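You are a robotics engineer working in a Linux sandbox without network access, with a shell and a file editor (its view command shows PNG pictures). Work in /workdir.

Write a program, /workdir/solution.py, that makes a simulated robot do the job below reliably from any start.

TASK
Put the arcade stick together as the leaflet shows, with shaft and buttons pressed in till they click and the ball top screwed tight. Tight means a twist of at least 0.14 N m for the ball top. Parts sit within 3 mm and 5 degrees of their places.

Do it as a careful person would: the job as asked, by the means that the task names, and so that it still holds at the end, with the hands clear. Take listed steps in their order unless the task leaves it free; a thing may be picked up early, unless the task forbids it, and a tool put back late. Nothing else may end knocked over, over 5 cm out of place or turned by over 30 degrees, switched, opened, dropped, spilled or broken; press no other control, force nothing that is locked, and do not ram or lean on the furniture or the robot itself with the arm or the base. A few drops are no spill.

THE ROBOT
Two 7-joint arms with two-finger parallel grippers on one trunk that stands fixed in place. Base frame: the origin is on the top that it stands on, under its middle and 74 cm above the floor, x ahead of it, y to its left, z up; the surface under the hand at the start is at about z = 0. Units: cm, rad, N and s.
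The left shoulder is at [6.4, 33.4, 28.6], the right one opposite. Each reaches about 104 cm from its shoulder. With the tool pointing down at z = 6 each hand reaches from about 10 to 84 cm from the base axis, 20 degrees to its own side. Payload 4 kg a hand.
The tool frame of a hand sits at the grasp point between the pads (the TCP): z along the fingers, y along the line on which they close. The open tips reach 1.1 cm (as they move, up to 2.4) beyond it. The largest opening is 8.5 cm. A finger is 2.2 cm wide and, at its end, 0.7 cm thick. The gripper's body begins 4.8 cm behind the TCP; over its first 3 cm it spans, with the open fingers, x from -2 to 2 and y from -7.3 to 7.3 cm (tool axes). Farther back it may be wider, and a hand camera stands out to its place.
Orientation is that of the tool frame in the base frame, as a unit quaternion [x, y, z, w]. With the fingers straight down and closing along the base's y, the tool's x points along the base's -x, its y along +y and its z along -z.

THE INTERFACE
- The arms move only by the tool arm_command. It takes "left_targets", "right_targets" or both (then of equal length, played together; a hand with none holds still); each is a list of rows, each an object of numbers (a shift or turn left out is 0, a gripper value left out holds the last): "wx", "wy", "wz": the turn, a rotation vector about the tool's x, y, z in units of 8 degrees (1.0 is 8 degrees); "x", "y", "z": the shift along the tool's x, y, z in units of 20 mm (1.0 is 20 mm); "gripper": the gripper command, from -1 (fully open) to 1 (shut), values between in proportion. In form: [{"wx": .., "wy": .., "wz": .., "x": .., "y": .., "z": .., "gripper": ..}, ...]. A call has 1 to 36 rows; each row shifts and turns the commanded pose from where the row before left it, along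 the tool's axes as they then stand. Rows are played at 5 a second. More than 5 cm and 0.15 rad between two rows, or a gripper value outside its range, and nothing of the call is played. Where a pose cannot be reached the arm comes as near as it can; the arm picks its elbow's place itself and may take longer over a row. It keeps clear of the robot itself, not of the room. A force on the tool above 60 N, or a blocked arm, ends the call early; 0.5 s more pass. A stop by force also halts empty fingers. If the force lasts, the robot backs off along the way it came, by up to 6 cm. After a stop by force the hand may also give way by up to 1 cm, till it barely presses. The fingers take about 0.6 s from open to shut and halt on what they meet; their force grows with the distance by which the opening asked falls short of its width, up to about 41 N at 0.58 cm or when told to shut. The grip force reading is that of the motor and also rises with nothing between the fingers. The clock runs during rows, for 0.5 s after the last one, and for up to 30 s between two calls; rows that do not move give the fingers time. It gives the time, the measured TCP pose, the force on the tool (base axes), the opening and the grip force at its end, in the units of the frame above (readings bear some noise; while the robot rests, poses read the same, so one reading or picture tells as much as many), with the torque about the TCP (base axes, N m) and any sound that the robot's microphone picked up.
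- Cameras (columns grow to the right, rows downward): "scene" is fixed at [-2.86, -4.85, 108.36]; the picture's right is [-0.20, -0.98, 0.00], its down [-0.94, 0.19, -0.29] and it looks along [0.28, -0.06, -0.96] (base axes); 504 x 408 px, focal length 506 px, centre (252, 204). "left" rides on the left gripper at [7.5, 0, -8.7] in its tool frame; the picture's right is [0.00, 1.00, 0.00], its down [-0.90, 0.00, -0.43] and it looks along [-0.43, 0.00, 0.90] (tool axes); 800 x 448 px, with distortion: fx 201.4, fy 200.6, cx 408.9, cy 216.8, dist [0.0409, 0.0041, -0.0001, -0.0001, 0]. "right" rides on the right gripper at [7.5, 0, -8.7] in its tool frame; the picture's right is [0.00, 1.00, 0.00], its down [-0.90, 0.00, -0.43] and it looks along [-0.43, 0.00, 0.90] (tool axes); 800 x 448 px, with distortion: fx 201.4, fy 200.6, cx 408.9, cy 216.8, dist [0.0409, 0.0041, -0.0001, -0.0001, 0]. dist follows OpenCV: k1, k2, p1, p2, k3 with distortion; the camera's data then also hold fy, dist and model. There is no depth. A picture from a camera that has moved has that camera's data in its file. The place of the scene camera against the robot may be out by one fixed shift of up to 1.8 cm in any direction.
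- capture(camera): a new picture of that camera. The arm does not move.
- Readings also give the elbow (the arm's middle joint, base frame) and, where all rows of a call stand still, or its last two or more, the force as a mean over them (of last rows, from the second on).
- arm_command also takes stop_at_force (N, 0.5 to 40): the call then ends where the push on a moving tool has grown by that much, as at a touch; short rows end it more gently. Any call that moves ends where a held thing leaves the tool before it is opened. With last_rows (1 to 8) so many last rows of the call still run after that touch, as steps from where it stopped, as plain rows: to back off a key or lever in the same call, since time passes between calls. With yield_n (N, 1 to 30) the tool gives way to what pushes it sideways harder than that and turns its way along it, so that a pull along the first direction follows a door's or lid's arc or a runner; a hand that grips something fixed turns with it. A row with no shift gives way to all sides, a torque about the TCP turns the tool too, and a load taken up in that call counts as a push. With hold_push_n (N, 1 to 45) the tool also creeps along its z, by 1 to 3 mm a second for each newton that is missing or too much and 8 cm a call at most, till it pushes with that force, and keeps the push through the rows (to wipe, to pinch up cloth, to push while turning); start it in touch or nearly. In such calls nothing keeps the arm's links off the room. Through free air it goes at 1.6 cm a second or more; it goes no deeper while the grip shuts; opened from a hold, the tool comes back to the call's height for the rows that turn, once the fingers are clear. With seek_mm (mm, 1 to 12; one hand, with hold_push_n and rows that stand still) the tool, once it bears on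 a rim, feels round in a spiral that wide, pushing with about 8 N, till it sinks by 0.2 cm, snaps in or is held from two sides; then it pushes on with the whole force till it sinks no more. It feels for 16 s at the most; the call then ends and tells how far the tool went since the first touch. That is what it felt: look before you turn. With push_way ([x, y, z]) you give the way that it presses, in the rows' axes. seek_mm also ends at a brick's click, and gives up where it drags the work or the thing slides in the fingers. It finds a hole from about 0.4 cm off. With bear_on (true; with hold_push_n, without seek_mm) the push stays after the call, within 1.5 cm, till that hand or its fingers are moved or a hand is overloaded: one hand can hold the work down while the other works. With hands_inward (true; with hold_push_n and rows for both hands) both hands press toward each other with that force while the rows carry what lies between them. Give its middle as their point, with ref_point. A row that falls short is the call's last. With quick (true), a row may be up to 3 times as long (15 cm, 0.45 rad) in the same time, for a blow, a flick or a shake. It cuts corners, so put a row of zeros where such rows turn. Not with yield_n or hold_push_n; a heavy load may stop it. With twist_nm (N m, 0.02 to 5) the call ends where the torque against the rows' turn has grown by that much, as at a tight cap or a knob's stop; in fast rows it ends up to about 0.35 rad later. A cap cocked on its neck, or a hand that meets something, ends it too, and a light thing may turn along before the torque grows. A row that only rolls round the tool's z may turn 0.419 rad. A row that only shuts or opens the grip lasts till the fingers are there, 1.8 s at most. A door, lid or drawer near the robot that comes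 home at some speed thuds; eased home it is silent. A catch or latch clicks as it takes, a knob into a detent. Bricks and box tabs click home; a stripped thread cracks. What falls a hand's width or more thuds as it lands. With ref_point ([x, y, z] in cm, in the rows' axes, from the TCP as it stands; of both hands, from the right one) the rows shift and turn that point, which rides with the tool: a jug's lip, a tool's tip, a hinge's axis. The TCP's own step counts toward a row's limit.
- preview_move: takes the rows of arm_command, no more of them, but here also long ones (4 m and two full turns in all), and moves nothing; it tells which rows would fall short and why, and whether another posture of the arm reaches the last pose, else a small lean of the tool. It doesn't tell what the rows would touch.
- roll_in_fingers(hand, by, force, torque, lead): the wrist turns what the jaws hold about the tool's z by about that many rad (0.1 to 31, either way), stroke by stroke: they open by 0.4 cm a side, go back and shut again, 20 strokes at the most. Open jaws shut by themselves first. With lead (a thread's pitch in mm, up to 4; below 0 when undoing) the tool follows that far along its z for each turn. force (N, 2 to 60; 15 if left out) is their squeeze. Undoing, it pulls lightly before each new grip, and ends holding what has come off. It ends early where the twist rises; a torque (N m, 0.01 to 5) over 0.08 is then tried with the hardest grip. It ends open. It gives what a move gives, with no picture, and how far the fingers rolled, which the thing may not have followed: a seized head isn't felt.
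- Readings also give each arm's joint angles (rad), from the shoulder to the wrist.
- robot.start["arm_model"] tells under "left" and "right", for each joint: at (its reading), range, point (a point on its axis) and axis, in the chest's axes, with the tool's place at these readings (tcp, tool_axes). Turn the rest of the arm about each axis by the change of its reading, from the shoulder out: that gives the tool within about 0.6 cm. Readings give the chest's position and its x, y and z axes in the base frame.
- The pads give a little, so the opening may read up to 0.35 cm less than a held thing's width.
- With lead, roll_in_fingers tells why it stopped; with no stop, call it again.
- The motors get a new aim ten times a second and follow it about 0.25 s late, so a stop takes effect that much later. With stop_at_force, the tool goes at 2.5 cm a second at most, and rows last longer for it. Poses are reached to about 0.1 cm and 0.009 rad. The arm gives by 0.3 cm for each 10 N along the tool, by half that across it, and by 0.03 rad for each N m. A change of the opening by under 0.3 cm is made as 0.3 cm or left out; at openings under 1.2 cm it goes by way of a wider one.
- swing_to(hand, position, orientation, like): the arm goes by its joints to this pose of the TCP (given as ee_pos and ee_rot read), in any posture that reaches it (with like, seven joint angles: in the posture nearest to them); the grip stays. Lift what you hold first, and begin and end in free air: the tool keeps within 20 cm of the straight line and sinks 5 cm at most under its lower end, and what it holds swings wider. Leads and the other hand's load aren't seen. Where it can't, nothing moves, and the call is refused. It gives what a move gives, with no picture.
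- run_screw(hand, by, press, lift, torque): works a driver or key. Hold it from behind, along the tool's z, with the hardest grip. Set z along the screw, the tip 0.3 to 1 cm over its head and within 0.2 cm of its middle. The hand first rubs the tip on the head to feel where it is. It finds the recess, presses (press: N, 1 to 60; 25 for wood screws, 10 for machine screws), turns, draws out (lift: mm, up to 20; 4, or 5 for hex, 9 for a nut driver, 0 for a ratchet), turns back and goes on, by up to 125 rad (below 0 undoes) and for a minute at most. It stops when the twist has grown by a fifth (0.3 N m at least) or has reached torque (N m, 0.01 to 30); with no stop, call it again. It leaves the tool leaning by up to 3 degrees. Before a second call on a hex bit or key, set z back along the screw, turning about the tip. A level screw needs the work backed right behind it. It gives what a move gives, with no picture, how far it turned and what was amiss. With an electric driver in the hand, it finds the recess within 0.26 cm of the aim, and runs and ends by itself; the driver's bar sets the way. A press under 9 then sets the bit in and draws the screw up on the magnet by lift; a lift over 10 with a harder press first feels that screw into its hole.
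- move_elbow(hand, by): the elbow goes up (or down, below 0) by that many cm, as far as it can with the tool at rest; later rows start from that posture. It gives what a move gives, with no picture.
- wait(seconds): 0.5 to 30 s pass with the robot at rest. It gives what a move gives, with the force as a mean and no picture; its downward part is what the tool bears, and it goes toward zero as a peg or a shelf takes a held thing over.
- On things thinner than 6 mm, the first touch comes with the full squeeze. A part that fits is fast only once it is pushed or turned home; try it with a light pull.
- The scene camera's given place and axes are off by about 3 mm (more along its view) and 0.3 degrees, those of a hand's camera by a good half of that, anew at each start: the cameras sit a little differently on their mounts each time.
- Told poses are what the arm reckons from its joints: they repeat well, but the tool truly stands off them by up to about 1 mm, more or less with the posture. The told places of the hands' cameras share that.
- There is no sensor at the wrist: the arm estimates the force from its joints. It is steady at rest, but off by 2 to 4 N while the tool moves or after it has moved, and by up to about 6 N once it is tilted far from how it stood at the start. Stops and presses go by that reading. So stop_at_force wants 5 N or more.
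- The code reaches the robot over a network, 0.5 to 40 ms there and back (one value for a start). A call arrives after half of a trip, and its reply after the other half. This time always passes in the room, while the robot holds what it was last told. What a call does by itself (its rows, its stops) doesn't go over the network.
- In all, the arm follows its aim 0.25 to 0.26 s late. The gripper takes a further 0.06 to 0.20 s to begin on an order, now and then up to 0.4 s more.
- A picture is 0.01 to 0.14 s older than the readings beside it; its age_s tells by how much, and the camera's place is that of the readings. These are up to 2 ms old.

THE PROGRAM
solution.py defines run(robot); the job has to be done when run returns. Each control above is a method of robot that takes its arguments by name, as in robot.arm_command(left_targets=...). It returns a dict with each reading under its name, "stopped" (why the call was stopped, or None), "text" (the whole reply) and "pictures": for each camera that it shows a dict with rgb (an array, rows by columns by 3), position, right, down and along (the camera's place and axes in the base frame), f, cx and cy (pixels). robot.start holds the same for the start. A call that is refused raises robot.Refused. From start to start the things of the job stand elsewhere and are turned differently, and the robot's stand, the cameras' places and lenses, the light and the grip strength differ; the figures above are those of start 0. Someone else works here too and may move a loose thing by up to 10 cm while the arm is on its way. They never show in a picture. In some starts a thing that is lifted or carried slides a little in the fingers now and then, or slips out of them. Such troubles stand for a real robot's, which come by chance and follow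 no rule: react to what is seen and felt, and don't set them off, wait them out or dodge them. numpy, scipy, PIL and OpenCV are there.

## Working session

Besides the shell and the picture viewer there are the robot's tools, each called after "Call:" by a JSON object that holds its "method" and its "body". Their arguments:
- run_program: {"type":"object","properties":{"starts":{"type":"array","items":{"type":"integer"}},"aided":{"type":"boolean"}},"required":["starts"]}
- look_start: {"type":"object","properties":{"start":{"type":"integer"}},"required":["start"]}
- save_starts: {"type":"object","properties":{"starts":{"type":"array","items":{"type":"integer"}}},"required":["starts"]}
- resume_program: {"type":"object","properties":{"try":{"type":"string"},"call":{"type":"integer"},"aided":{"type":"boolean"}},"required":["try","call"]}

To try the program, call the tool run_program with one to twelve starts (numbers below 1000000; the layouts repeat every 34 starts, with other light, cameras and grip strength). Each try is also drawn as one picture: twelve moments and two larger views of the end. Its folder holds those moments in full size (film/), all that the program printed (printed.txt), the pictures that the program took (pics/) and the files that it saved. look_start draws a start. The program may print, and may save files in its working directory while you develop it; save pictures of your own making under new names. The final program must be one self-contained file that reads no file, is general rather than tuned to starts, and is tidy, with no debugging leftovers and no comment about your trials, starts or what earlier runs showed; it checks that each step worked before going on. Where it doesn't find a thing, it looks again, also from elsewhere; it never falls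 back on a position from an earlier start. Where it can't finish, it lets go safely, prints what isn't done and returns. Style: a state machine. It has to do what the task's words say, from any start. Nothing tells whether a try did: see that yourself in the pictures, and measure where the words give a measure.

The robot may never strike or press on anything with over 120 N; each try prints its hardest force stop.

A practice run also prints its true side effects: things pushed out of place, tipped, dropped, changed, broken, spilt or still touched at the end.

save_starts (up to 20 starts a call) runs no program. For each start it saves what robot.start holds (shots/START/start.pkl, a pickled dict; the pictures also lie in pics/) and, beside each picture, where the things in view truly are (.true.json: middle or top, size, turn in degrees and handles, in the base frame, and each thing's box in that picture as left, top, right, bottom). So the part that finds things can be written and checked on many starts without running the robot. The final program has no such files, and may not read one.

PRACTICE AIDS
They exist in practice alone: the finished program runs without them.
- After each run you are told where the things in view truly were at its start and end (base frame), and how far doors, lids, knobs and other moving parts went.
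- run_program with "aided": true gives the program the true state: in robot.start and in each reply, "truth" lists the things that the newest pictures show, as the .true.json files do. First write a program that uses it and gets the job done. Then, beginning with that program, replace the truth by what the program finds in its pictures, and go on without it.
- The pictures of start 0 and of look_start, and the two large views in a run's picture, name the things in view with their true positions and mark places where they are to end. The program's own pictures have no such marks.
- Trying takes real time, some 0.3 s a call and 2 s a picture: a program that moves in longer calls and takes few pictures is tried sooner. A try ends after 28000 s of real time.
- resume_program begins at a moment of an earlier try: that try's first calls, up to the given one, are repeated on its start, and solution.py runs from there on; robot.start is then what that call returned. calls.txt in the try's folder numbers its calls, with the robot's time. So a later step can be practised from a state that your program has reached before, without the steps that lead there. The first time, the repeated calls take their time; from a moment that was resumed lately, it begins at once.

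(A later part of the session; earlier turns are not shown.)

View /workdir/m.png

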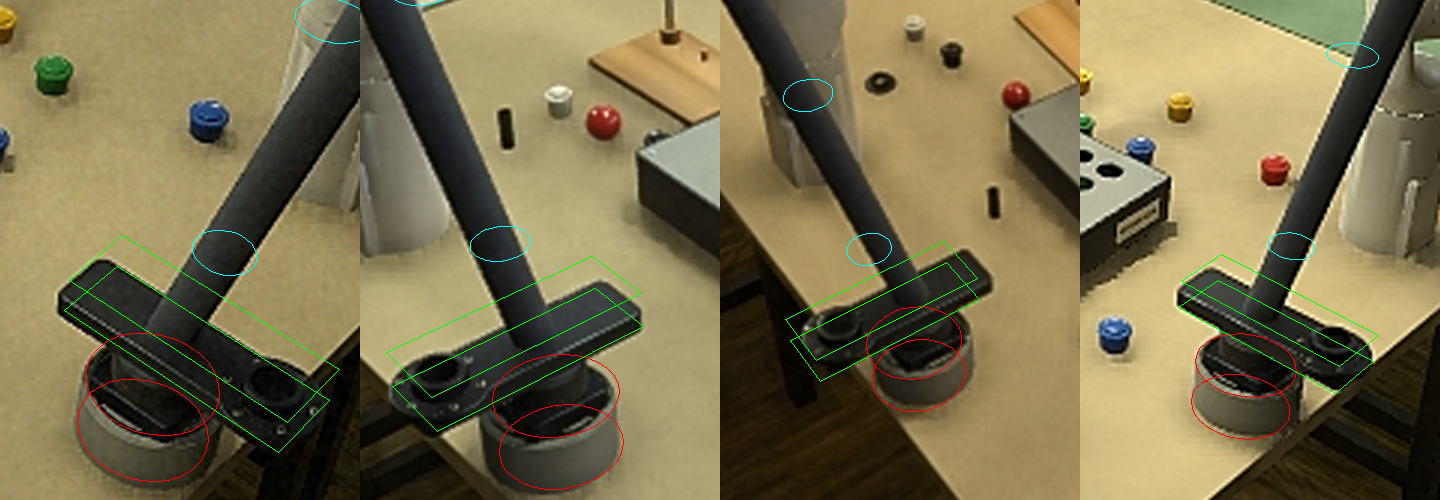

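Call:
{"method": "run_program", "body": {"starts": [1,2,4,7,13,14,17,19,22,23,24,31], "aided": true}}

```text
start 1: the program ran to its end; ended at 26 s after 13 calls; force stops 0; side effects: none; picture: runs/014_start1/film.png
truly, at the start (base frame, cm): shaft sleeve middle [46.4, 13.1, 1.9], turned 41.0 degrees; dust collar middle [50.1, 21.8, 0.6], turned 151.0 degrees; large arcade button middle [35.9, -45.4, 1.4], turned -162.0 degrees; large arcade button middle [25.3, -36.7, 1.4], turned -150.0 degrees; large arcade button middle [15.8, -37.6, 1.4], turned -116.0 degrees; large arcade button middle [44.2, -49.3, 1.4], turned 71.0 degrees; large arcade button middle [25.9, -48.3, 1.4], turned -24.0 degrees; large arcade button middle [52.9, -34.1, 1.4], turned 146.0 degrees; large arcade button middle [17.7, -14.1, 1.4], turned -68.0 degrees; large arcade button middle [46.5, -33.4, 1.4], turned 120.0 degrees; small arcade button middle [12.6, -2.5, 1.4], turned -134.0 degrees; small arcade button middle [25.7, 16.4, 1.4], turned 161.0 degrees; lever shaft middle [40.4, 22.5, 4.5], turned 84.0 degrees; ball top middle [32.5, 15.0, 2.7], turned -68.0 degrees; leaflet middle [62.9, -8.0, 13.3], turned -90.0 degrees; arcade stick case middle [33.5, -13.6, 2.9], turned -90.0 degrees
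truly, at the end (base frame, cm): shaft sleeve middle [46.4, 13.1, 1.9], turned 41.0 degrees; dust collar middle [50.1, 21.8, 0.6], turned 151.0 degrees; large arcade button middle [35.9, -45.4, 1.4], turned -162.0 degrees; large arcade button middle [25.3, -36.7, 1.4], turned -150.0 degrees; large arcade button middle [15.8, -37.6, 1.4], turned -116.0 degrees; large arcade button middle [44.2, -49.3, 1.4], turned 71.0 degrees; large arcade button middle [25.9, -48.3, 1.4], turned -24.0 degrees; large arcade button middle [52.9, -34.1, 1.4], turned 146.0 degrees; large arcade button middle [17.7, -14.1, 1.4], turned -68.0 degrees; large arcade button middle [46.5, -33.4, 1.4], turned 120.0 degrees; small arcade button middle [12.6, -2.5, 1.4], turned -134.0 degrees; small arcade button middle [25.7, 16.4, 1.4], turned 161.0 degrees; lever shaft middle [40.4, 22.5, 4.5], turned 84.0 degrees; ball top middle [32.5, 15.0, 2.7], turned -68.0 degrees; arcade stick case middle [33.5, -13.6, 2.9], turned -90.0 degrees; peg board middle [36.8, 17.3, 1.3], turned -96.0 degrees
swing l t 3.5 p [31.96, 42.0, 34.02] q [0.708, -0.706, 0.002, -0.001] F [-0.2, -0.6, -0.4] T [0.12, -0.05, 0.14] gap 8.52 0.1 
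    [-0.049, -0.096, 0.264, 1.84, 0.023, 1.391, 1.874]
swing r t 17.1 p [32.05, -42.0, 34.0] q [0.708, 0.706, -0.001, -0.002] F [0.3, -0.2, 0.6] T [0.1, -0.13, -0.05] gap 8.52 0.0 
    [0.005, -0.091, 0.312, 1.836, 0.026, 1.396, 1.868]
63 25.6

start 2: the program ran to its end; ended at 15 s after 13 calls; force stops 0; side effects: none; picture: runs/014_start2/film.png
truly, at the start (base frame, cm): shaft sleeve middle [44.5, 40.3, 1.9], turned 87.0 degrees; dust collar middle [35.6, 26.6, 1.6], turned 96.0 degrees; large arcade button middle [31.7, -21.9, 1.4], turned 174.0 degrees; large arcade button middle [12.3, 6.9, 1.4], turned -109.0 degrees; large arcade button middle [42.3, -19.0, 1.4], turned -51.0 degrees; large arcade button middle [13.8, -37.0, 1.4], turned -99.0 degrees; large arcade button middle [27.5, -42.2, 1.4], turned 57.0 degrees; large arcade button middle [42.0, -3.8, 1.4], turned 3.0 degrees; large arcade button middle [34.3, -42.4, 1.4], turned 159.0 degrees; large arcade button middle [25.2, -26.8, 1.4], turned -114.0 degrees; small arcade button middle [58.9, 29.5, 1.4], turned -42.0 degrees; small arcade button middle [4.4, 13.6, 1.4], turned -131.0 degrees; lever shaft middle [36.6, 34.8, 4.5], turned 99.0 degrees; ball top middle [10.7, 15.4, 1.7], turned -88.0 degrees; leaflet middle [56.9, 2.1, 13.3], turned -92.0 degrees; peg board middle [34.6, 28.9, 1.3], turned -81.0 degrees
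truly, at the end (base frame, cm): shaft sleeve middle [44.5, 40.3, 1.9], turned 87.0 degrees; dust collar middle [35.6, 26.6, 1.6], turned 96.0 degrees; large arcade button middle [31.7, -21.9, 1.4], turned 174.0 degrees; large arcade button middle [12.3, 6.9, 1.4], turned -109.0 degrees; large arcade button middle [42.3, -19.0, 1.4], turned -51.0 degrees; large arcade button middle [13.8, -37.0, 1.4], turned -99.0 degrees; large arcade button middle [27.5, -42.2, 1.4], turned 57.0 degrees; large arcade button middle [42.0, -3.8, 1.4], turned 3.0 degrees; large arcade button middle [34.3, -42.4, 1.4], turned 159.0 degrees; large arcade button middle [25.2, -26.8, 1.4], turned -114.0 degrees; small arcade button middle [58.9, 29.5, 1.4], turned -42.0 degrees; small arcade button middle [4.4, 13.6, 1.4], turned -131.0 degrees; lever shaft middle [36.6, 34.8, 4.5], turned 99.0 degrees; ball top middle [10.7, 15.4, 1.7], turned -88.0 degrees; arcade stick case middle [28.5, 1.4, 2.9], turned -90.0 degrees; peg board middle [34.6, 28.9, 1.3], turned -81.0 degrees
swing l t 3.8 p [31.95, 42.04, 34.01] q [0.708, -0.707, 0.002, 0.001] F [0.8, -1.0, -0.7] T [0.03, 0.0, 0.01] gap 8.53 0.0 
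    [-0.056, -0.093, 0.26, 1.838, 0.019, 1.393, 1.88]
swing r t 6.9 p [31.98, -42.01, 34.01] q [0.708, 0.706, 0.001, -0.001] F [-0.7, -0.5, 1.2] T [-0.06, -0.1, 0.0] gap 8.53 0.0 
    [-0.037, -0.093, 0.272, 1.838, 0.024, 1.395, 1.873]
42 15.3

start 4: the program ran to its end; ended at 16 s after 13 calls; force stops 0; side effects: none; picture: runs/014_start4/film.png
truly, at the start (base frame, cm): shaft sleeve middle [20.0, 20.9, 1.9], turned -68.0 degrees; dust collar middle [46.5, 27.9, 0.6], turned 170.0 degrees; large arcade button middle [3.8, -21.0, 1.4], turned 179.0 degrees; large arcade button middle [44.6, -27.5, 1.4], turned 170.0 degrees; large arcade button middle [43.7, -10.1, 1.4], turned -23.0 degrees; large arcade button middle [33.1, -28.0, 1.4], turned -117.0 degrees; large arcade button middle [40.2, -36.4, 1.4], turned 84.0 degrees; large arcade button middle [35.5, -19.8, 1.4], turned -128.0 degrees; large arcade button middle [7.5, -14.4, 1.4], turned 55.0 degrees; large arcade button middle [16.6, -27.3, 1.4], turned -146.0 degrees; small arcade button middle [18.2, 41.4, 1.4], turned -120.0 degrees; small arcade button middle [14.8, 1.3, 1.4], turned -22.0 degrees; lever shaft middle [35.1, 39.5, 4.5], turned 95.0 degrees; ball top middle [4.7, 10.3, 1.7], turned -150.0 degrees; leaflet middle [57.4, 1.4, 13.3], turned -90.0 degrees; arcade stick case middle [28.5, 1.4, 2.9], turned -90.0 degrees
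truly, at the end (base frame, cm): shaft sleeve middle [20.0, 20.9, 1.9], turned -68.0 degrees; dust collar middle [46.5, 27.9, 0.6], turned 170.0 degrees; large arcade button middle [3.8, -21.0, 1.4], turned 179.0 degrees; large arcade button middle [44.6, -27.5, 1.4], turned 170.0 degrees; large arcade button middle [43.7, -10.1, 1.4], turned -23.0 degrees; large arcade button middle [33.1, -28.0, 1.4], turned -117.0 degrees; large arcade button middle [40.2, -36.4, 1.4], turned 84.0 degrees; large arcade button middle [35.5, -19.8, 1.4], turned -128.0 degrees; large arcade button middle [7.5, -14.4, 1.4], turned 55.0 degrees; large arcade button middle [16.6, -27.3, 1.4], turned -146.0 degrees; small arcade button middle [18.2, 41.4, 1.4], turned -120.0 degrees; small arcade button middle [14.8, 1.3, 1.4], turned -22.0 degrees; lever shaft middle [35.1, 39.5, 4.5], turned 95.0 degrees; ball top middle [4.7, 10.3, 1.7], turned -150.0 degrees; arcade stick case middle [28.5, 1.4, 2.9], turned -90.0 degrees; peg board middle [32.6, 33.8, 1.3], turned -85.0 degrees
swing l t 3.3 p [31.94, 42.01, 33.96] q [0.708, -0.707, 0.0, 0.001] F [0.3, -2.1, 0.0] T [0.34, 0.0, -0.05] gap 8.51 0.1 
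    [-0.038, -0.093, 0.272, 1.84, 0.024, 1.393, 1.873]
swing r t 8.7 p [32.01, -42.02, 34.03] q [0.706, 0.708, -0.001, -0.001] F [-0.1, -0.6, 0.3] T [0.2, 0.14, -0.08] gap 8.51 0.0 
    [-0.061, -0.089, 0.25, 1.836, 0.024, 1.395, 1.88]
38 15.7

start 7: the program ran to its end; ended at 25 s after 13 calls; force stops 0; side effects: none; picture: runs/014_start7/film.png
truly, at the start (base frame, cm): shaft sleeve middle [2.5, 8.0, 2.9], turned -55.0 degrees; dust collar middle [-5.8, 18.5, 1.6], turned -99.0 degrees; large arcade button middle [12.7, -24.8, 1.4], turned -57.0 degrees; large arcade button middle [27.8, -39.1, 1.4], turned -138.0 degrees; large arcade button middle [50.3, -33.1, 1.4], turned -26.0 degrees; large arcade button middle [37.2, -26.6, 1.4], turned -105.0 degrees; large arcade button middle [47.1, -13.8, 1.4], turned 74.0 degrees; large arcade button middle [51.4, -22.9, 1.4], turned -40.0 degrees; large arcade button middle [38.7, -48.6, 1.4], turned 27.0 degrees; large arcade button middle [43.0, -18.7, 1.4], turned -55.0 degrees; small arcade button middle [10.9, -13.2, 1.4], turned -99.0 degrees; small arcade button middle [19.8, 19.7, 1.4], turned -171.0 degrees; lever shaft middle [0.9, 21.8, 4.5], turned 133.0 degrees; ball top middle [5.7, 14.5, 2.7], turned 53.0 degrees; leaflet middle [50.2, 6.1, 13.3], turned -45.0 degrees; arcade stick case middle [26.2, -7.1, 2.9], turned -45.0 degrees
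truly, at the end (base frame, cm): shaft sleeve middle [2.5, 8.0, 2.9], turned -55.0 degrees; dust collar middle [-5.8, 18.5, 1.6], turned -99.0 degrees; large arcade button middle [12.7, -24.8, 1.4], turned -57.0 degrees; large arcade button middle [27.8, -39.1, 1.4], turned -138.0 degrees; large arcade button middle [50.3, -33.1, 1.4], turned -26.0 degrees; large arcade button middle [37.2, -26.6, 1.4], turned -105.0 degrees; large arcade button middle [47.1, -13.8, 1.4], turned 74.0 degrees; large arcade button middle [51.4, -22.9, 1.4], turned -40.0 degrees; large arcade button middle [38.7, -48.6, 1.4], turned 27.0 degrees; large arcade button middle [43.0, -18.7, 1.4], turned -55.0 degrees; small arcade button middle [10.9, -13.2, 1.4], turned -99.0 degrees; small arcade button middle [19.8, 19.7, 1.4], turned -171.0 degrees; lever shaft middle [0.9, 21.8, 4.5], turned 133.0 degrees; ball top middle [5.7, 14.5, 2.7], turned 53.0 degrees; arcade stick case middle [26.2, -7.1, 2.9], turned -45.0 degrees; peg board middle [2.4, 15.7, 1.3], turned -47.0 degrees
swing l t 2.7 p [31.97, 42.02, 34.0] q [0.708, -0.706, 0.001, -0.002] F [1.4, 0.2, 0.1] T [0.11, 0.42, 0.04] gap 8.52 0.1 
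    [-0.073, -0.094, 0.237, 1.84, 0.023, 1.389, 1.874]
swing r t 16.0 p [32.02, -42.0, 34.0] q [0.708, 0.706, 0.0, -0.001] F [-0.4, 0.8, 0.4] T [-0.34, -0.18, -0.09] gap 8.52 0.0 
    [0.047, -0.094, 0.349, 1.838, 0.031, 1.396, 1.861]
52 24.5

start 13: the program ran to its end; ended at 16 s after 13 calls; force stops 0; side effects: none; picture: runs/014_start13/film.png
truly, at the start (base frame, cm): shaft sleeve middle [46.2, 3.5, 1.9], turned 18.0 degrees; dust collar middle [15.2, 17.8, 0.6], turned -173.0 degrees; large arcade button middle [10.4, -19.4, 1.4], turned -129.0 degrees; large arcade button middle [48.1, -24.7, 1.4], turned 90.0 degrees; large arcade button middle [40.4, -26.0, 1.4], turned -38.0 degrees; large arcade button middle [29.9, -25.7, 1.4], turned 104.0 degrees; large arcade button middle [48.0, -2.2, 1.4], turned -162.0 degrees; large arcade button middle [54.2, -30.5, 1.4], turned -144.0 degrees; large arcade button middle [38.2, -40.5, 1.4], turned -73.0 degrees; large arcade button middle [30.1, -35.4, 1.4], turned -14.0 degrees; small arcade button middle [16.6, 0.2, 1.4], turned -61.0 degrees; small arcade button middle [49.5, 29.3, 1.4], turned 136.0 degrees; lever shaft middle [38.0, 30.9, 4.5], turned 78.0 degrees; ball top middle [27.9, 38.7, 1.6], turned -148.0 degrees; arcade stick case middle [33.5, -3.6, 2.9], turned -90.0 degrees; leaflet middle [62.4, -3.5, 13.3], turned -90.0 degrees
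truly, at the end (base frame, cm): shaft sleeve middle [46.2, 3.5, 1.9], turned 18.0 degrees; dust collar middle [15.2, 17.8, 0.6], turned -173.0 degrees; large arcade button middle [10.4, -19.4, 1.4], turned -129.0 degrees; large arcade button middle [48.1, -24.7, 1.4], turned 90.0 degrees; large arcade button middle [40.4, -26.0, 1.4], turned -38.0 degrees; large arcade button middle [29.9, -25.7, 1.4], turned 104.0 degrees; large arcade button middle [48.0, -2.2, 1.4], turned -162.0 degrees; large arcade button middle [54.2, -30.5, 1.4], turned -144.0 degrees; large arcade button middle [38.2, -40.5, 1.4], turned -73.0 degrees; large arcade button middle [30.1, -35.4, 1.4], turned -14.0 degrees; small arcade button middle [16.6, 0.2, 1.4], turned -61.0 degrees; small arcade button middle [49.5, 29.3, 1.4], turned 136.0 degrees; lever shaft middle [38.0, 30.9, 4.5], turned 78.0 degrees; ball top middle [27.9, 38.7, 1.6], turned -148.0 degrees; peg board middle [33.9, 26.2, 1.3], turned -102.0 degrees; arcade stick case middle [33.5, -3.6, 2.9], turned -90.0 degrees
swing l t 2.5 p [32.01, 42.01, 33.97] q [0.708, -0.707, 0.001, 0.0] F [-0.2, -0.3, -0.1] T [-0.04, -0.11, 0.04] gap 8.52 0.1 
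    [-0.03, -0.094, 0.279, 1.84, 0.024, 1.391, 1.871]
swing r t 7.2 p [31.97, -42.04, 33.96] q [0.707, 0.707, 0.001, -0.002] F [0.4, 0.0, 1.0] T [0.0, 0.06, 0.06] gap 8.52 0.2 
    [-0.124, -0.087, 0.199, 1.834, 0.014, 1.395, 1.89]
45 15.8

start 14: the program ran to its end; ended at 25 s after 13 calls; force stops 0; side effects: none; picture: runs/014_start14/film.png
truly, at the start (base frame, cm): shaft sleeve middle [29.6, 12.4, 2.9], turned 159.0 degrees; dust collar middle [29.0, 23.6, 1.6], turned -13.0 degrees; large arcade button middle [33.0, -35.2, 1.4], turned 114.0 degrees; large arcade button middle [40.1, -46.8, 1.4], turned -45.0 degrees; large arcade button middle [25.7, -44.2, 1.4], turned -55.0 degrees; large arcade button middle [50.1, -46.6, 1.4], turned 143.0 degrees; large arcade button middle [44.8, -35.0, 1.4], turned 132.0 degrees; large arcade button middle [14.1, -25.5, 1.4], turned -17.0 degrees; large arcade button middle [22.1, -53.5, 1.4], turned 122.0 degrees; small arcade button middle [15.4, -2.9, 1.4], turned -38.0 degrees; small arcade button middle [23.9, 5.3, 1.4], turned 148.0 degrees; lever shaft middle [37.3, 22.0, 4.5], turned 90.0 degrees; ball top middle [49.0, 12.9, 1.7], turned 150.0 degrees; leaflet middle [60.6, -13.5, 13.3], turned -93.0 degrees; arcade stick case middle [33.5, -13.6, 2.9], turned -90.0 degrees; peg board middle [34.3, 16.5, 1.3], turned -90.0 degrees
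truly, at the end (base frame, cm): shaft sleeve middle [29.6, 12.4, 2.9], turned 159.0 degrees; dust collar middle [29.0, 23.6, 1.6], turned -13.0 degrees; large arcade button middle [33.0, -35.2, 1.4], turned 114.0 degrees; large arcade button middle [40.1, -46.8, 1.4], turned -45.0 degrees; large arcade button middle [25.7, -44.2, 1.4], turned -55.0 degrees; large arcade button middle [50.1, -46.6, 1.4], turned 143.0 degrees; large arcade button middle [44.8, -35.0, 1.4], turned 132.0 degrees; large arcade button middle [14.1, -25.5, 1.4], turned -17.0 degrees; large arcade button middle [22.1, -53.5, 1.4], turned 122.0 degrees; small arcade button middle [15.4, -2.9, 1.4], turned -38.0 degrees; small arcade button middle [23.9, 5.3, 1.4], turned 148.0 degrees; lever shaft middle [37.3, 22.0, 4.5], turned 90.0 degrees; ball top middle [49.0, 12.9, 1.7], turned 150.0 degrees; arcade stick case middle [33.5, -13.6, 2.9], turned -90.0 degrees; peg board middle [34.3, 16.5, 1.3], turned -90.0 degrees
swing l t 3.0 p [31.96, 42.03, 33.99] q [-0.706, 0.708, -0.001, 0.002] F [-0.5, -0.4, 1.6] T [0.17, -0.15, 0.07] gap 8.52 0.1 
    [0.166, -0.108, 0.449, 1.845, 0.047, 1.389, 1.845]
swing r t 16.1 p [32.03, -41.98, 34.01] q [0.706, 0.708, 0.002, -0.002] F [-0.5, -0.2, -0.7] T [0.09, -0.21, -0.03] gap 8.52 0.0 
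    [0.014, -0.094, 0.321, 1.838, 0.024, 1.395, 1.876]
62 24.6

start 17: the program ran to its end; ended at 25 s after 13 calls; force stops 0; side effects: none; picture: runs/014_start17/film.png
truly, at the start (base frame, cm): shaft sleeve middle [38.9, -18.3, 1.9], turned 53.0 degrees; dust collar middle [15.4, 9.3, 1.4], turned -130.0 degrees; large arcade button middle [35.7, -34.6, 1.4], turned -110.0 degrees; large arcade button middle [30.7, -44.6, 1.4], turned -111.0 degrees; large arcade button middle [38.6, -58.6, 1.4], turned 177.0 degrees; large arcade button middle [-0.9, -42.5, 1.4], turned 71.0 degrees; large arcade button middle [23.7, -35.5, 1.4], turned 51.0 degrees; large arcade button middle [14.0, -37.7, 1.4], turned -179.0 degrees; large arcade button middle [6.7, -21.9, 1.4], turned -54.0 degrees; large arcade button middle [41.9, -51.3, 1.4], turned -30.0 degrees; small arcade button middle [32.2, 8.2, 1.4], turned 145.0 degrees; small arcade button middle [11.7, 23.5, 1.4], turned 54.0 degrees; lever shaft middle [23.7, 20.9, 4.5], turned 93.0 degrees; ball top middle [35.0, 14.9, 1.7], turned -171.0 degrees; leaflet middle [51.9, -19.8, 13.3], turned -91.0 degrees; arcade stick case middle [23.5, -13.6, 2.9], turned -90.0 degrees
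truly, at the end (base frame, cm): shaft sleeve middle [38.9, -18.3, 1.9], turned 53.0 degrees; dust collar middle [15.4, 9.3, 1.4], turned -130.0 degrees; large arcade button middle [35.7, -34.6, 1.4], turned -110.0 degrees; large arcade button middle [30.7, -44.6, 1.4], turned -111.0 degrees; large arcade button middle [38.6, -58.6, 1.4], turned 177.0 degrees; large arcade button middle [-0.9, -42.5, 1.4], turned 71.0 degrees; large arcade button middle [23.7, -35.5, 1.4], turned 51.0 degrees; large arcade button middle [14.0, -37.7, 1.4], turned -179.0 degrees; large arcade button middle [6.7, -21.9, 1.4], turned -54.0 degrees; large arcade button middle [41.9, -51.3, 1.4], turned -30.0 degrees; small arcade button middle [32.2, 8.2, 1.4], turned 145.0 degrees; small arcade button middle [11.7, 23.5, 1.4], turned 54.0 degrees; lever shaft middle [23.7, 20.9, 4.5], turned 93.0 degrees; ball top middle [35.0, 14.9, 1.7], turned -171.0 degrees; arcade stick case middle [23.5, -13.6, 2.9], turned -90.0 degrees; peg board middle [21.1, 15.3, 1.3], turned -87.0 degrees
swing l t 3.2 p [31.95, 41.99, 33.98] q [-0.707, 0.708, -0.002, -0.001] F [1.8, 1.6, 2.0] T [-0.06, 0.4, -0.06] gap 8.51 0.0 
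    [-0.021, -0.096, 0.288, 1.841, 0.024, 1.391, 1.876]
swing r t 16.4 p [32.01, -42.0, 34.04] q [0.708, 0.706, -0.002, 0.001] F [-0.3, 0.7, -0.7] T [-0.07, 0.06, -0.11] gap 8.51 0.0 
    [0.052, -0.096, 0.347, 1.838, 0.037, 1.396, 1.854]
53 25.0

start 19: the program ran to its end; ended at 25 s after 13 calls; force stops 0; side effects: none; picture: runs/014_start19/film.png
truly, at the start (base frame, cm): shaft sleeve middle [47.4, -6.6, 1.9], turned -6.0 degrees; dust collar middle [31.1, 31.3, 0.6], turned 126.0 degrees; large arcade button middle [31.1, -40.7, 1.4], turned -80.0 degrees; large arcade button middle [42.0, -41.5, 1.4], turned -180.0 degrees; large arcade button middle [16.8, -56.2, 1.4], turned -72.0 degrees; large arcade button middle [20.9, -38.1, 1.4], turned 17.0 degrees; large arcade button middle [14.9, -22.6, 1.4], turned 146.0 degrees; large arcade button middle [46.1, -59.4, 1.4], turned 64.0 degrees; large arcade button middle [47.2, -35.4, 1.4], turned -172.0 degrees; large arcade button middle [31.4, -52.5, 1.4], turned -166.0 degrees; small arcade button middle [21.9, 4.7, 1.4], turned -94.0 degrees; small arcade button middle [18.5, 19.6, 1.4], turned 122.0 degrees; lever shaft middle [43.5, 20.4, 4.5], turned 95.0 degrees; ball top middle [30.7, 11.1, 1.7], turned 84.0 degrees; leaflet middle [62.5, -11.3, 13.3], turned -92.0 degrees; arcade stick case middle [33.5, -13.6, 2.9], turned -90.0 degrees
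truly, at the end (base frame, cm): shaft sleeve middle [47.4, -6.6, 1.9], turned -6.0 degrees; dust collar middle [31.1, 31.3, 0.6], turned 126.0 degrees; large arcade button middle [31.1, -40.7, 1.4], turned -80.0 degrees; large arcade button middle [42.0, -41.5, 1.4], turned -180.0 degrees; large arcade button middle [16.8, -56.2, 1.4], turned -72.0 degrees; large arcade button middle [20.9, -38.1, 1.4], turned 17.0 degrees; large arcade button middle [14.9, -22.6, 1.4], turned 146.0 degrees; large arcade button middle [46.1, -59.4, 1.4], turned 64.0 degrees; large arcade button middle [47.2, -35.4, 1.4], turned -172.0 degrees; large arcade button middle [31.4, -52.5, 1.4], turned -166.0 degrees; small arcade button middle [21.9, 4.7, 1.4], turned -94.0 degrees; small arcade button middle [18.5, 19.6, 1.4], turned 122.0 degrees; lever shaft middle [43.5, 20.4, 4.5], turned 95.0 degrees; ball top middle [30.7, 11.1, 1.7], turned 84.0 degrees; arcade stick case middle [33.5, -13.6, 2.9], turned -90.0 degrees; peg board middle [41.0, 14.7, 1.3], turned -85.0 degrees
swing l t 3.2 p [31.99, 42.04, 34.04] q [-0.707, 0.708, -0.001, 0.003] F [1.8, 1.4, -0.4] T [-0.14, 0.23, 0.02] gap 8.53 0.2 
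    [-0.037, -0.096, 0.271, 1.84, 0.026, 1.389, 1.874]
swing r t 16.8 p [32.02, -41.99, 34.01] q [0.707, 0.707, -0.001, 0.002] F [-1.4, -0.3, 0.1] T [0.1, -0.26, 0.12] gap 8.53 0.0 
    [-0.01, -0.096, 0.29, 1.84, 0.031, 1.391, 1.864]
59 25.2

start 22: the program ran to its end; ended at 17 s after 13 calls; force stops 0; side effects: none; picture: runs/014_start22/film.png
truly, at the start (base frame, cm): shaft sleeve middle [5.5, 22.5, 1.9], turned -2.0 degrees; dust collar middle [37.8, -0.7, 0.6], turned 68.0 degrees; large arcade button middle [12.9, -50.4, 1.4], turned -131.0 degrees; large arcade button middle [28.5, -23.5, 1.4], turned -116.0 degrees; large arcade button middle [19.1, -30.8, 1.4], turned -116.0 degrees; large arcade button middle [32.2, -32.1, 1.4], turned -131.0 degrees; large arcade button middle [25.6, -38.3, 1.4], turned 33.0 degrees; large arcade button middle [-2.6, -24.6, 1.4], turned -42.0 degrees; large arcade button middle [35.5, -22.4, 1.4], turned -113.0 degrees; large arcade button middle [41.8, -31.7, 1.4], turned -81.0 degrees; small arcade button middle [8.6, -3.9, 1.4], turned -15.0 degrees; small arcade button middle [38.9, 18.5, 1.4], turned -173.0 degrees; lever shaft middle [30.8, 31.4, 4.5], turned 99.0 degrees; ball top middle [-0.9, 19.8, 1.7], turned -79.0 degrees; leaflet middle [52.4, -3.6, 13.3], turned -90.0 degrees; arcade stick case middle [23.5, -3.6, 2.9], turned -90.0 degrees
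truly, at the end (base frame, cm): shaft sleeve middle [5.5, 22.5, 1.9], turned -2.0 degrees; dust collar middle [37.8, -0.7, 0.6], turned 68.0 degrees; large arcade button middle [12.9, -50.4, 1.4], turned -131.0 degrees; large arcade button middle [28.5, -23.5, 1.4], turned -116.0 degrees; large arcade button middle [19.1, -30.8, 1.4], turned -116.0 degrees; large arcade button middle [32.2, -32.1, 1.4], turned -131.0 degrees; large arcade button middle [25.6, -38.3, 1.4], turned 33.0 degrees; large arcade button middle [-2.6, -24.6, 1.4], turned -42.0 degrees; large arcade button middle [35.5, -22.4, 1.4], turned -113.0 degrees; large arcade button middle [41.8, -31.7, 1.4], turned -81.0 degrees; small arcade button middle [8.6, -3.9, 1.4], turned -15.0 degrees; small arcade button middle [38.9, 18.5, 1.4], turned -173.0 degrees; lever shaft middle [30.8, 31.4, 4.5], turned 99.0 degrees; ball top middle [-0.9, 19.8, 1.7], turned -79.0 degrees; arcade stick case middle [23.5, -3.6, 2.9], turned -90.0 degrees; peg board middle [28.7, 25.5, 1.3], turned -81.0 degrees
swing l t 2.5 p [31.96, 42.01, 33.98] q [0.708, -0.706, 0.001, 0.001] F [-0.7, 1.2, 0.3] T [0.04, -0.03, 0.15] gap 8.51 0.2 
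    [-0.11, -0.089, 0.208, 1.836, 0.017, 1.393, 1.881]
swing r t 8.0 p [32.02, -42.0, 33.99] q [0.708, 0.707, 0.0, -0.001] F [1.2, 0.0, 0.4] T [-0.01, 0.29, -0.02] gap 8.51 0.1 
    [0.023, -0.093, 0.326, 1.838, 0.03, 1.396, 1.866]
46 16.7

start 23: the program ran to its end; ended at 15 s after 13 calls; force stops 0; side effects: none; picture: runs/014_start23/film.png
truly, at the start (base frame, cm): shaft sleeve middle [33.5, 36.0, 0.7], turned 3.0 degrees; dust collar middle [57.7, 28.3, 0.6], turned 32.0 degrees; large arcade button middle [7.8, -21.6, 1.4], turned 165.0 degrees; large arcade button middle [15.4, -15.9, 1.4], turned -123.0 degrees; large arcade button middle [39.5, -42.5, 1.4], turned -91.0 degrees; large arcade button middle [32.2, -23.5, 1.4], turned -56.0 degrees; large arcade button middle [39.0, -26.4, 1.4], turned -107.0 degrees; large arcade button middle [55.9, -31.1, 1.4], turned -131.0 degrees; large arcade button middle [19.0, -44.0, 1.4], turned -82.0 degrees; large arcade button middle [25.0, -22.7, 1.4], turned 32.0 degrees; small arcade button middle [29.1, 20.7, 1.4], turned -19.0 degrees; small arcade button middle [11.3, 5.2, 1.4], turned 102.0 degrees; lever shaft middle [41.5, 30.9, 4.5], turned 90.0 degrees; ball top middle [23.5, 20.5, 1.7], turned -63.0 degrees; leaflet middle [59.9, -4.1, 13.3], turned -93.0 degrees; peg board middle [38.5, 25.4, 1.3], turned -90.0 degrees
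truly, at the end (base frame, cm): shaft sleeve middle [33.5, 36.0, 0.7], turned 3.0 degrees; dust collar middle [57.7, 28.3, 0.6], turned 32.0 degrees; large arcade button middle [7.8, -21.6, 1.4], turned 165.0 degrees; large arcade button middle [15.4, -15.9, 1.4], turned -123.0 degrees; large arcade button middle [39.5, -42.5, 1.4], turned -91.0 degrees; large arcade button middle [32.2, -23.5, 1.4], turned -56.0 degrees; large arcade button middle [39.0, -26.4, 1.4], turned -107.0 degrees; large arcade button middle [55.9, -31.1, 1.4], turned -131.0 degrees; large arcade button middle [19.0, -44.0, 1.4], turned -82.0 degrees; large arcade button middle [25.0, -22.7, 1.4], turned 32.0 degrees; small arcade button middle [29.1, 20.7, 1.4], turned -19.0 degrees; small arcade button middle [11.3, 5.2, 1.4], turned 102.0 degrees; lever shaft middle [41.5, 30.9, 4.5], turned 90.0 degrees; ball top middle [23.5, 20.5, 1.7], turned -63.0 degrees; arcade stick case middle [33.5, -3.6, 2.9], turned -90.0 degrees; peg board middle [38.5, 25.4, 1.3], turned -90.0 degrees
swing l t 3.0 p [32.0, 42.06, 33.99] q [0.709, -0.705, 0.0, 0.0] F [0.5, 0.0, -1.8] T [0.04, 0.02, -0.02] gap 8.52 0.1 
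    [-0.052, -0.093, 0.258, 1.838, 0.024, 1.393, 1.871]
swing r t 6.3 p [31.94, -42.01, 33.95] q [0.708, 0.707, 0.0, 0.0] F [0.9, 0.7, -0.7] T [0.0, 0.1, -0.11] gap 8.52 0.1 
    [-0.026, -0.094, 0.281, 1.841, 0.026, 1.391, 1.871]
41 14.8

start 24: the program ran to its end; ended at 25 s after 13 calls; force stops 0; side effects: none; picture: runs/014_start24/film.png
truly, at the start (base frame, cm): dust collar middle [7.9, 7.3, 0.6], turned 179.0 degrees; large arcade button middle [14.5, -19.4, 1.4], turned -148.0 degrees; large arcade button middle [24.2, -29.4, 1.4], turned 4.0 degrees; large arcade button middle [33.8, -32.7, 1.4], turned -101.0 degrees; large arcade button middle [15.9, -50.3, 1.4], turned -44.0 degrees; large arcade button middle [20.9, -39.2, 1.4], turned -129.0 degrees; large arcade button middle [50.2, -37.7, 1.4], turned -4.0 degrees; large arcade button middle [29.1, -45.4, 1.4], turned 175.0 degrees; small arcade button middle [13.7, 16.7, 1.4], turned 88.0 degrees; small arcade button middle [40.8, 20.4, 1.4], turned 123.0 degrees; lever shaft middle [32.0, 29.2, 4.5], turned 101.0 degrees; ball top middle [42.9, -4.6, 1.7], turned 30.0 degrees; leaflet middle [57.4, -8.6, 13.3], turned -90.0 degrees; arcade stick case middle [28.5, -8.6, 2.9], turned -90.0 degrees; sand timer middle [28.0, -93.0, 3.5], turned 90.0 degrees
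truly, at the end (base frame, cm): shaft sleeve middle [14.4, 9.5, 1.9], turned 96.0 degrees; dust collar middle [7.9, 7.3, 0.6], turned 179.0 degrees; large arcade button middle [14.5, -19.4, 1.4], turned -148.0 degrees; large arcade button middle [24.2, -29.4, 1.4], turned 4.0 degrees; large arcade button middle [33.8, -32.7, 1.4], turned -101.0 degrees; large arcade button middle [15.9, -50.3, 1.4], turned -44.0 degrees; large arcade button middle [20.9, -39.2, 1.4], turned -129.0 degrees; large arcade button middle [50.2, -37.7, 1.4], turned -4.0 degrees; large arcade button middle [29.1, -45.4, 1.4], turned 175.0 degrees; small arcade button middle [13.7, 16.7, 1.4], turned 88.0 degrees; small arcade button middle [40.8, 20.4, 1.4], turned 123.0 degrees; lever shaft middle [32.0, 29.2, 4.5], turned 101.0 degrees; ball top middle [42.9, -4.6, 1.7], turned 30.0 degrees; arcade stick case middle [28.5, -8.6, 2.9], turned -90.0 degrees; peg board middle [30.1, 23.2, 1.3], turned -79.0 degrees
swing l t 3.1 p [31.94, 42.05, 34.01] q [0.707, -0.707, 0.001, -0.001] F [2.1, -0.7, 0.4] T [0.37, 0.24, 0.05] gap 8.53 0.0 
    [0.209, -0.11, 0.49, 1.845, 0.051, 1.393, 1.84]
swing r t 16.1 p [32.03, -41.96, 34.04] q [0.707, 0.707, 0.001, 0.001] F [-0.3, -0.9, -0.3] T [0.43, -0.26, 0.06] gap 8.53 0.1 
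    [-0.119, -0.091, 0.197, 1.836, 0.016, 1.391, 1.885]
55 24.6

start 31: the program ran to its end; ended at 25 s after 13 calls; force stops 0; side effects: none; picture: runs/014_start31/film.png
truly, at the start (base frame, cm): shaft sleeve middle [40.7, 5.1, 1.9], turned 71.0 degrees; dust collar middle [22.4, 9.6, 0.6], turned -79.0 degrees; large arcade button middle [32.4, -45.5, 1.4], turned -75.0 degrees; large arcade button middle [24.6, -40.9, 1.4], turned -109.0 degrees; large arcade button middle [35.6, -37.9, 1.4], turned 16.0 degrees; large arcade button middle [14.5, -41.9, 1.4], turned -115.0 degrees; large arcade button middle [49.0, -17.6, 1.4], turned -112.0 degrees; large arcade button middle [40.0, -44.6, 1.4], turned 5.0 degrees; large arcade button middle [51.6, -53.3, 1.4], turned -159.0 degrees; large arcade button middle [48.6, -30.7, 1.4], turned 29.0 degrees; small arcade button middle [60.0, 10.0, 1.4], turned 113.0 degrees; small arcade button middle [28.0, 22.9, 1.4], turned 54.0 degrees; lever shaft middle [40.3, 23.0, 4.5], turned 93.0 degrees; ball top middle [47.5, -8.2, 1.7], turned -46.0 degrees; leaflet middle [62.7, -15.7, 13.3], turned -90.0 degrees; peg board middle [37.6, 17.3, 1.3], turned -87.0 degrees
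truly, at the end (base frame, cm): shaft sleeve middle [40.7, 5.1, 1.9], turned 71.0 degrees; dust collar middle [22.4, 9.6, 0.6], turned -79.0 degrees; large arcade button middle [32.4, -45.5, 1.4], turned -75.0 degrees; large arcade button middle [24.6, -40.9, 1.4], turned -109.0 degrees; large arcade button middle [35.6, -37.9, 1.4], turned 16.0 degrees; large arcade button middle [14.5, -41.9, 1.4], turned -115.0 degrees; large arcade button middle [49.0, -17.6, 1.4], turned -112.0 degrees; large arcade button middle [40.0, -44.6, 1.4], turned 5.0 degrees; large arcade button middle [51.6, -53.3, 1.4], turned -159.0 degrees; large arcade button middle [48.6, -30.7, 1.4], turned 29.0 degrees; small arcade button middle [60.0, 10.0, 1.4], turned 113.0 degrees; small arcade button middle [28.0, 22.9, 1.4], turned 54.0 degrees; lever shaft middle [40.3, 23.0, 4.5], turned 93.0 degrees; ball top middle [47.5, -8.2, 1.7], turned -46.0 degrees; arcade stick case middle [33.5, -13.6, 2.9], turned -90.0 degrees; peg board middle [37.6, 17.3, 1.3], turned -87.0 degrees
swing l t 2.7 p [31.9, 42.02, 33.98] q [0.708, -0.706, 0.002, 0.0] F [1.3, 0.6, 0.1] T [-0.26, 0.01, -0.04] gap 8.51 0.1 
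    [0.033, -0.099, 0.337, 1.843, 0.03, 1.391, 1.866]
swing r t 16.1 p [32.04, -41.99, 34.0] q [0.708, 0.706, 0.0, -0.001] F [1.4, -0.1, -0.5] T [0.05, 0.36, -0.07] gap 8.51 0.1 
    [-0.01, -0.093, 0.297, 1.836, 0.026, 1.395, 1.868]
50 24.8
```

```bash
cd /workdir
ls runs | tail -12
```

```text
014_start1
014_start13
014_start14
014_start17
014_start19
014_start2
014_start22
014_start23
014_start24
014_start31
014_start4
014_start7
```

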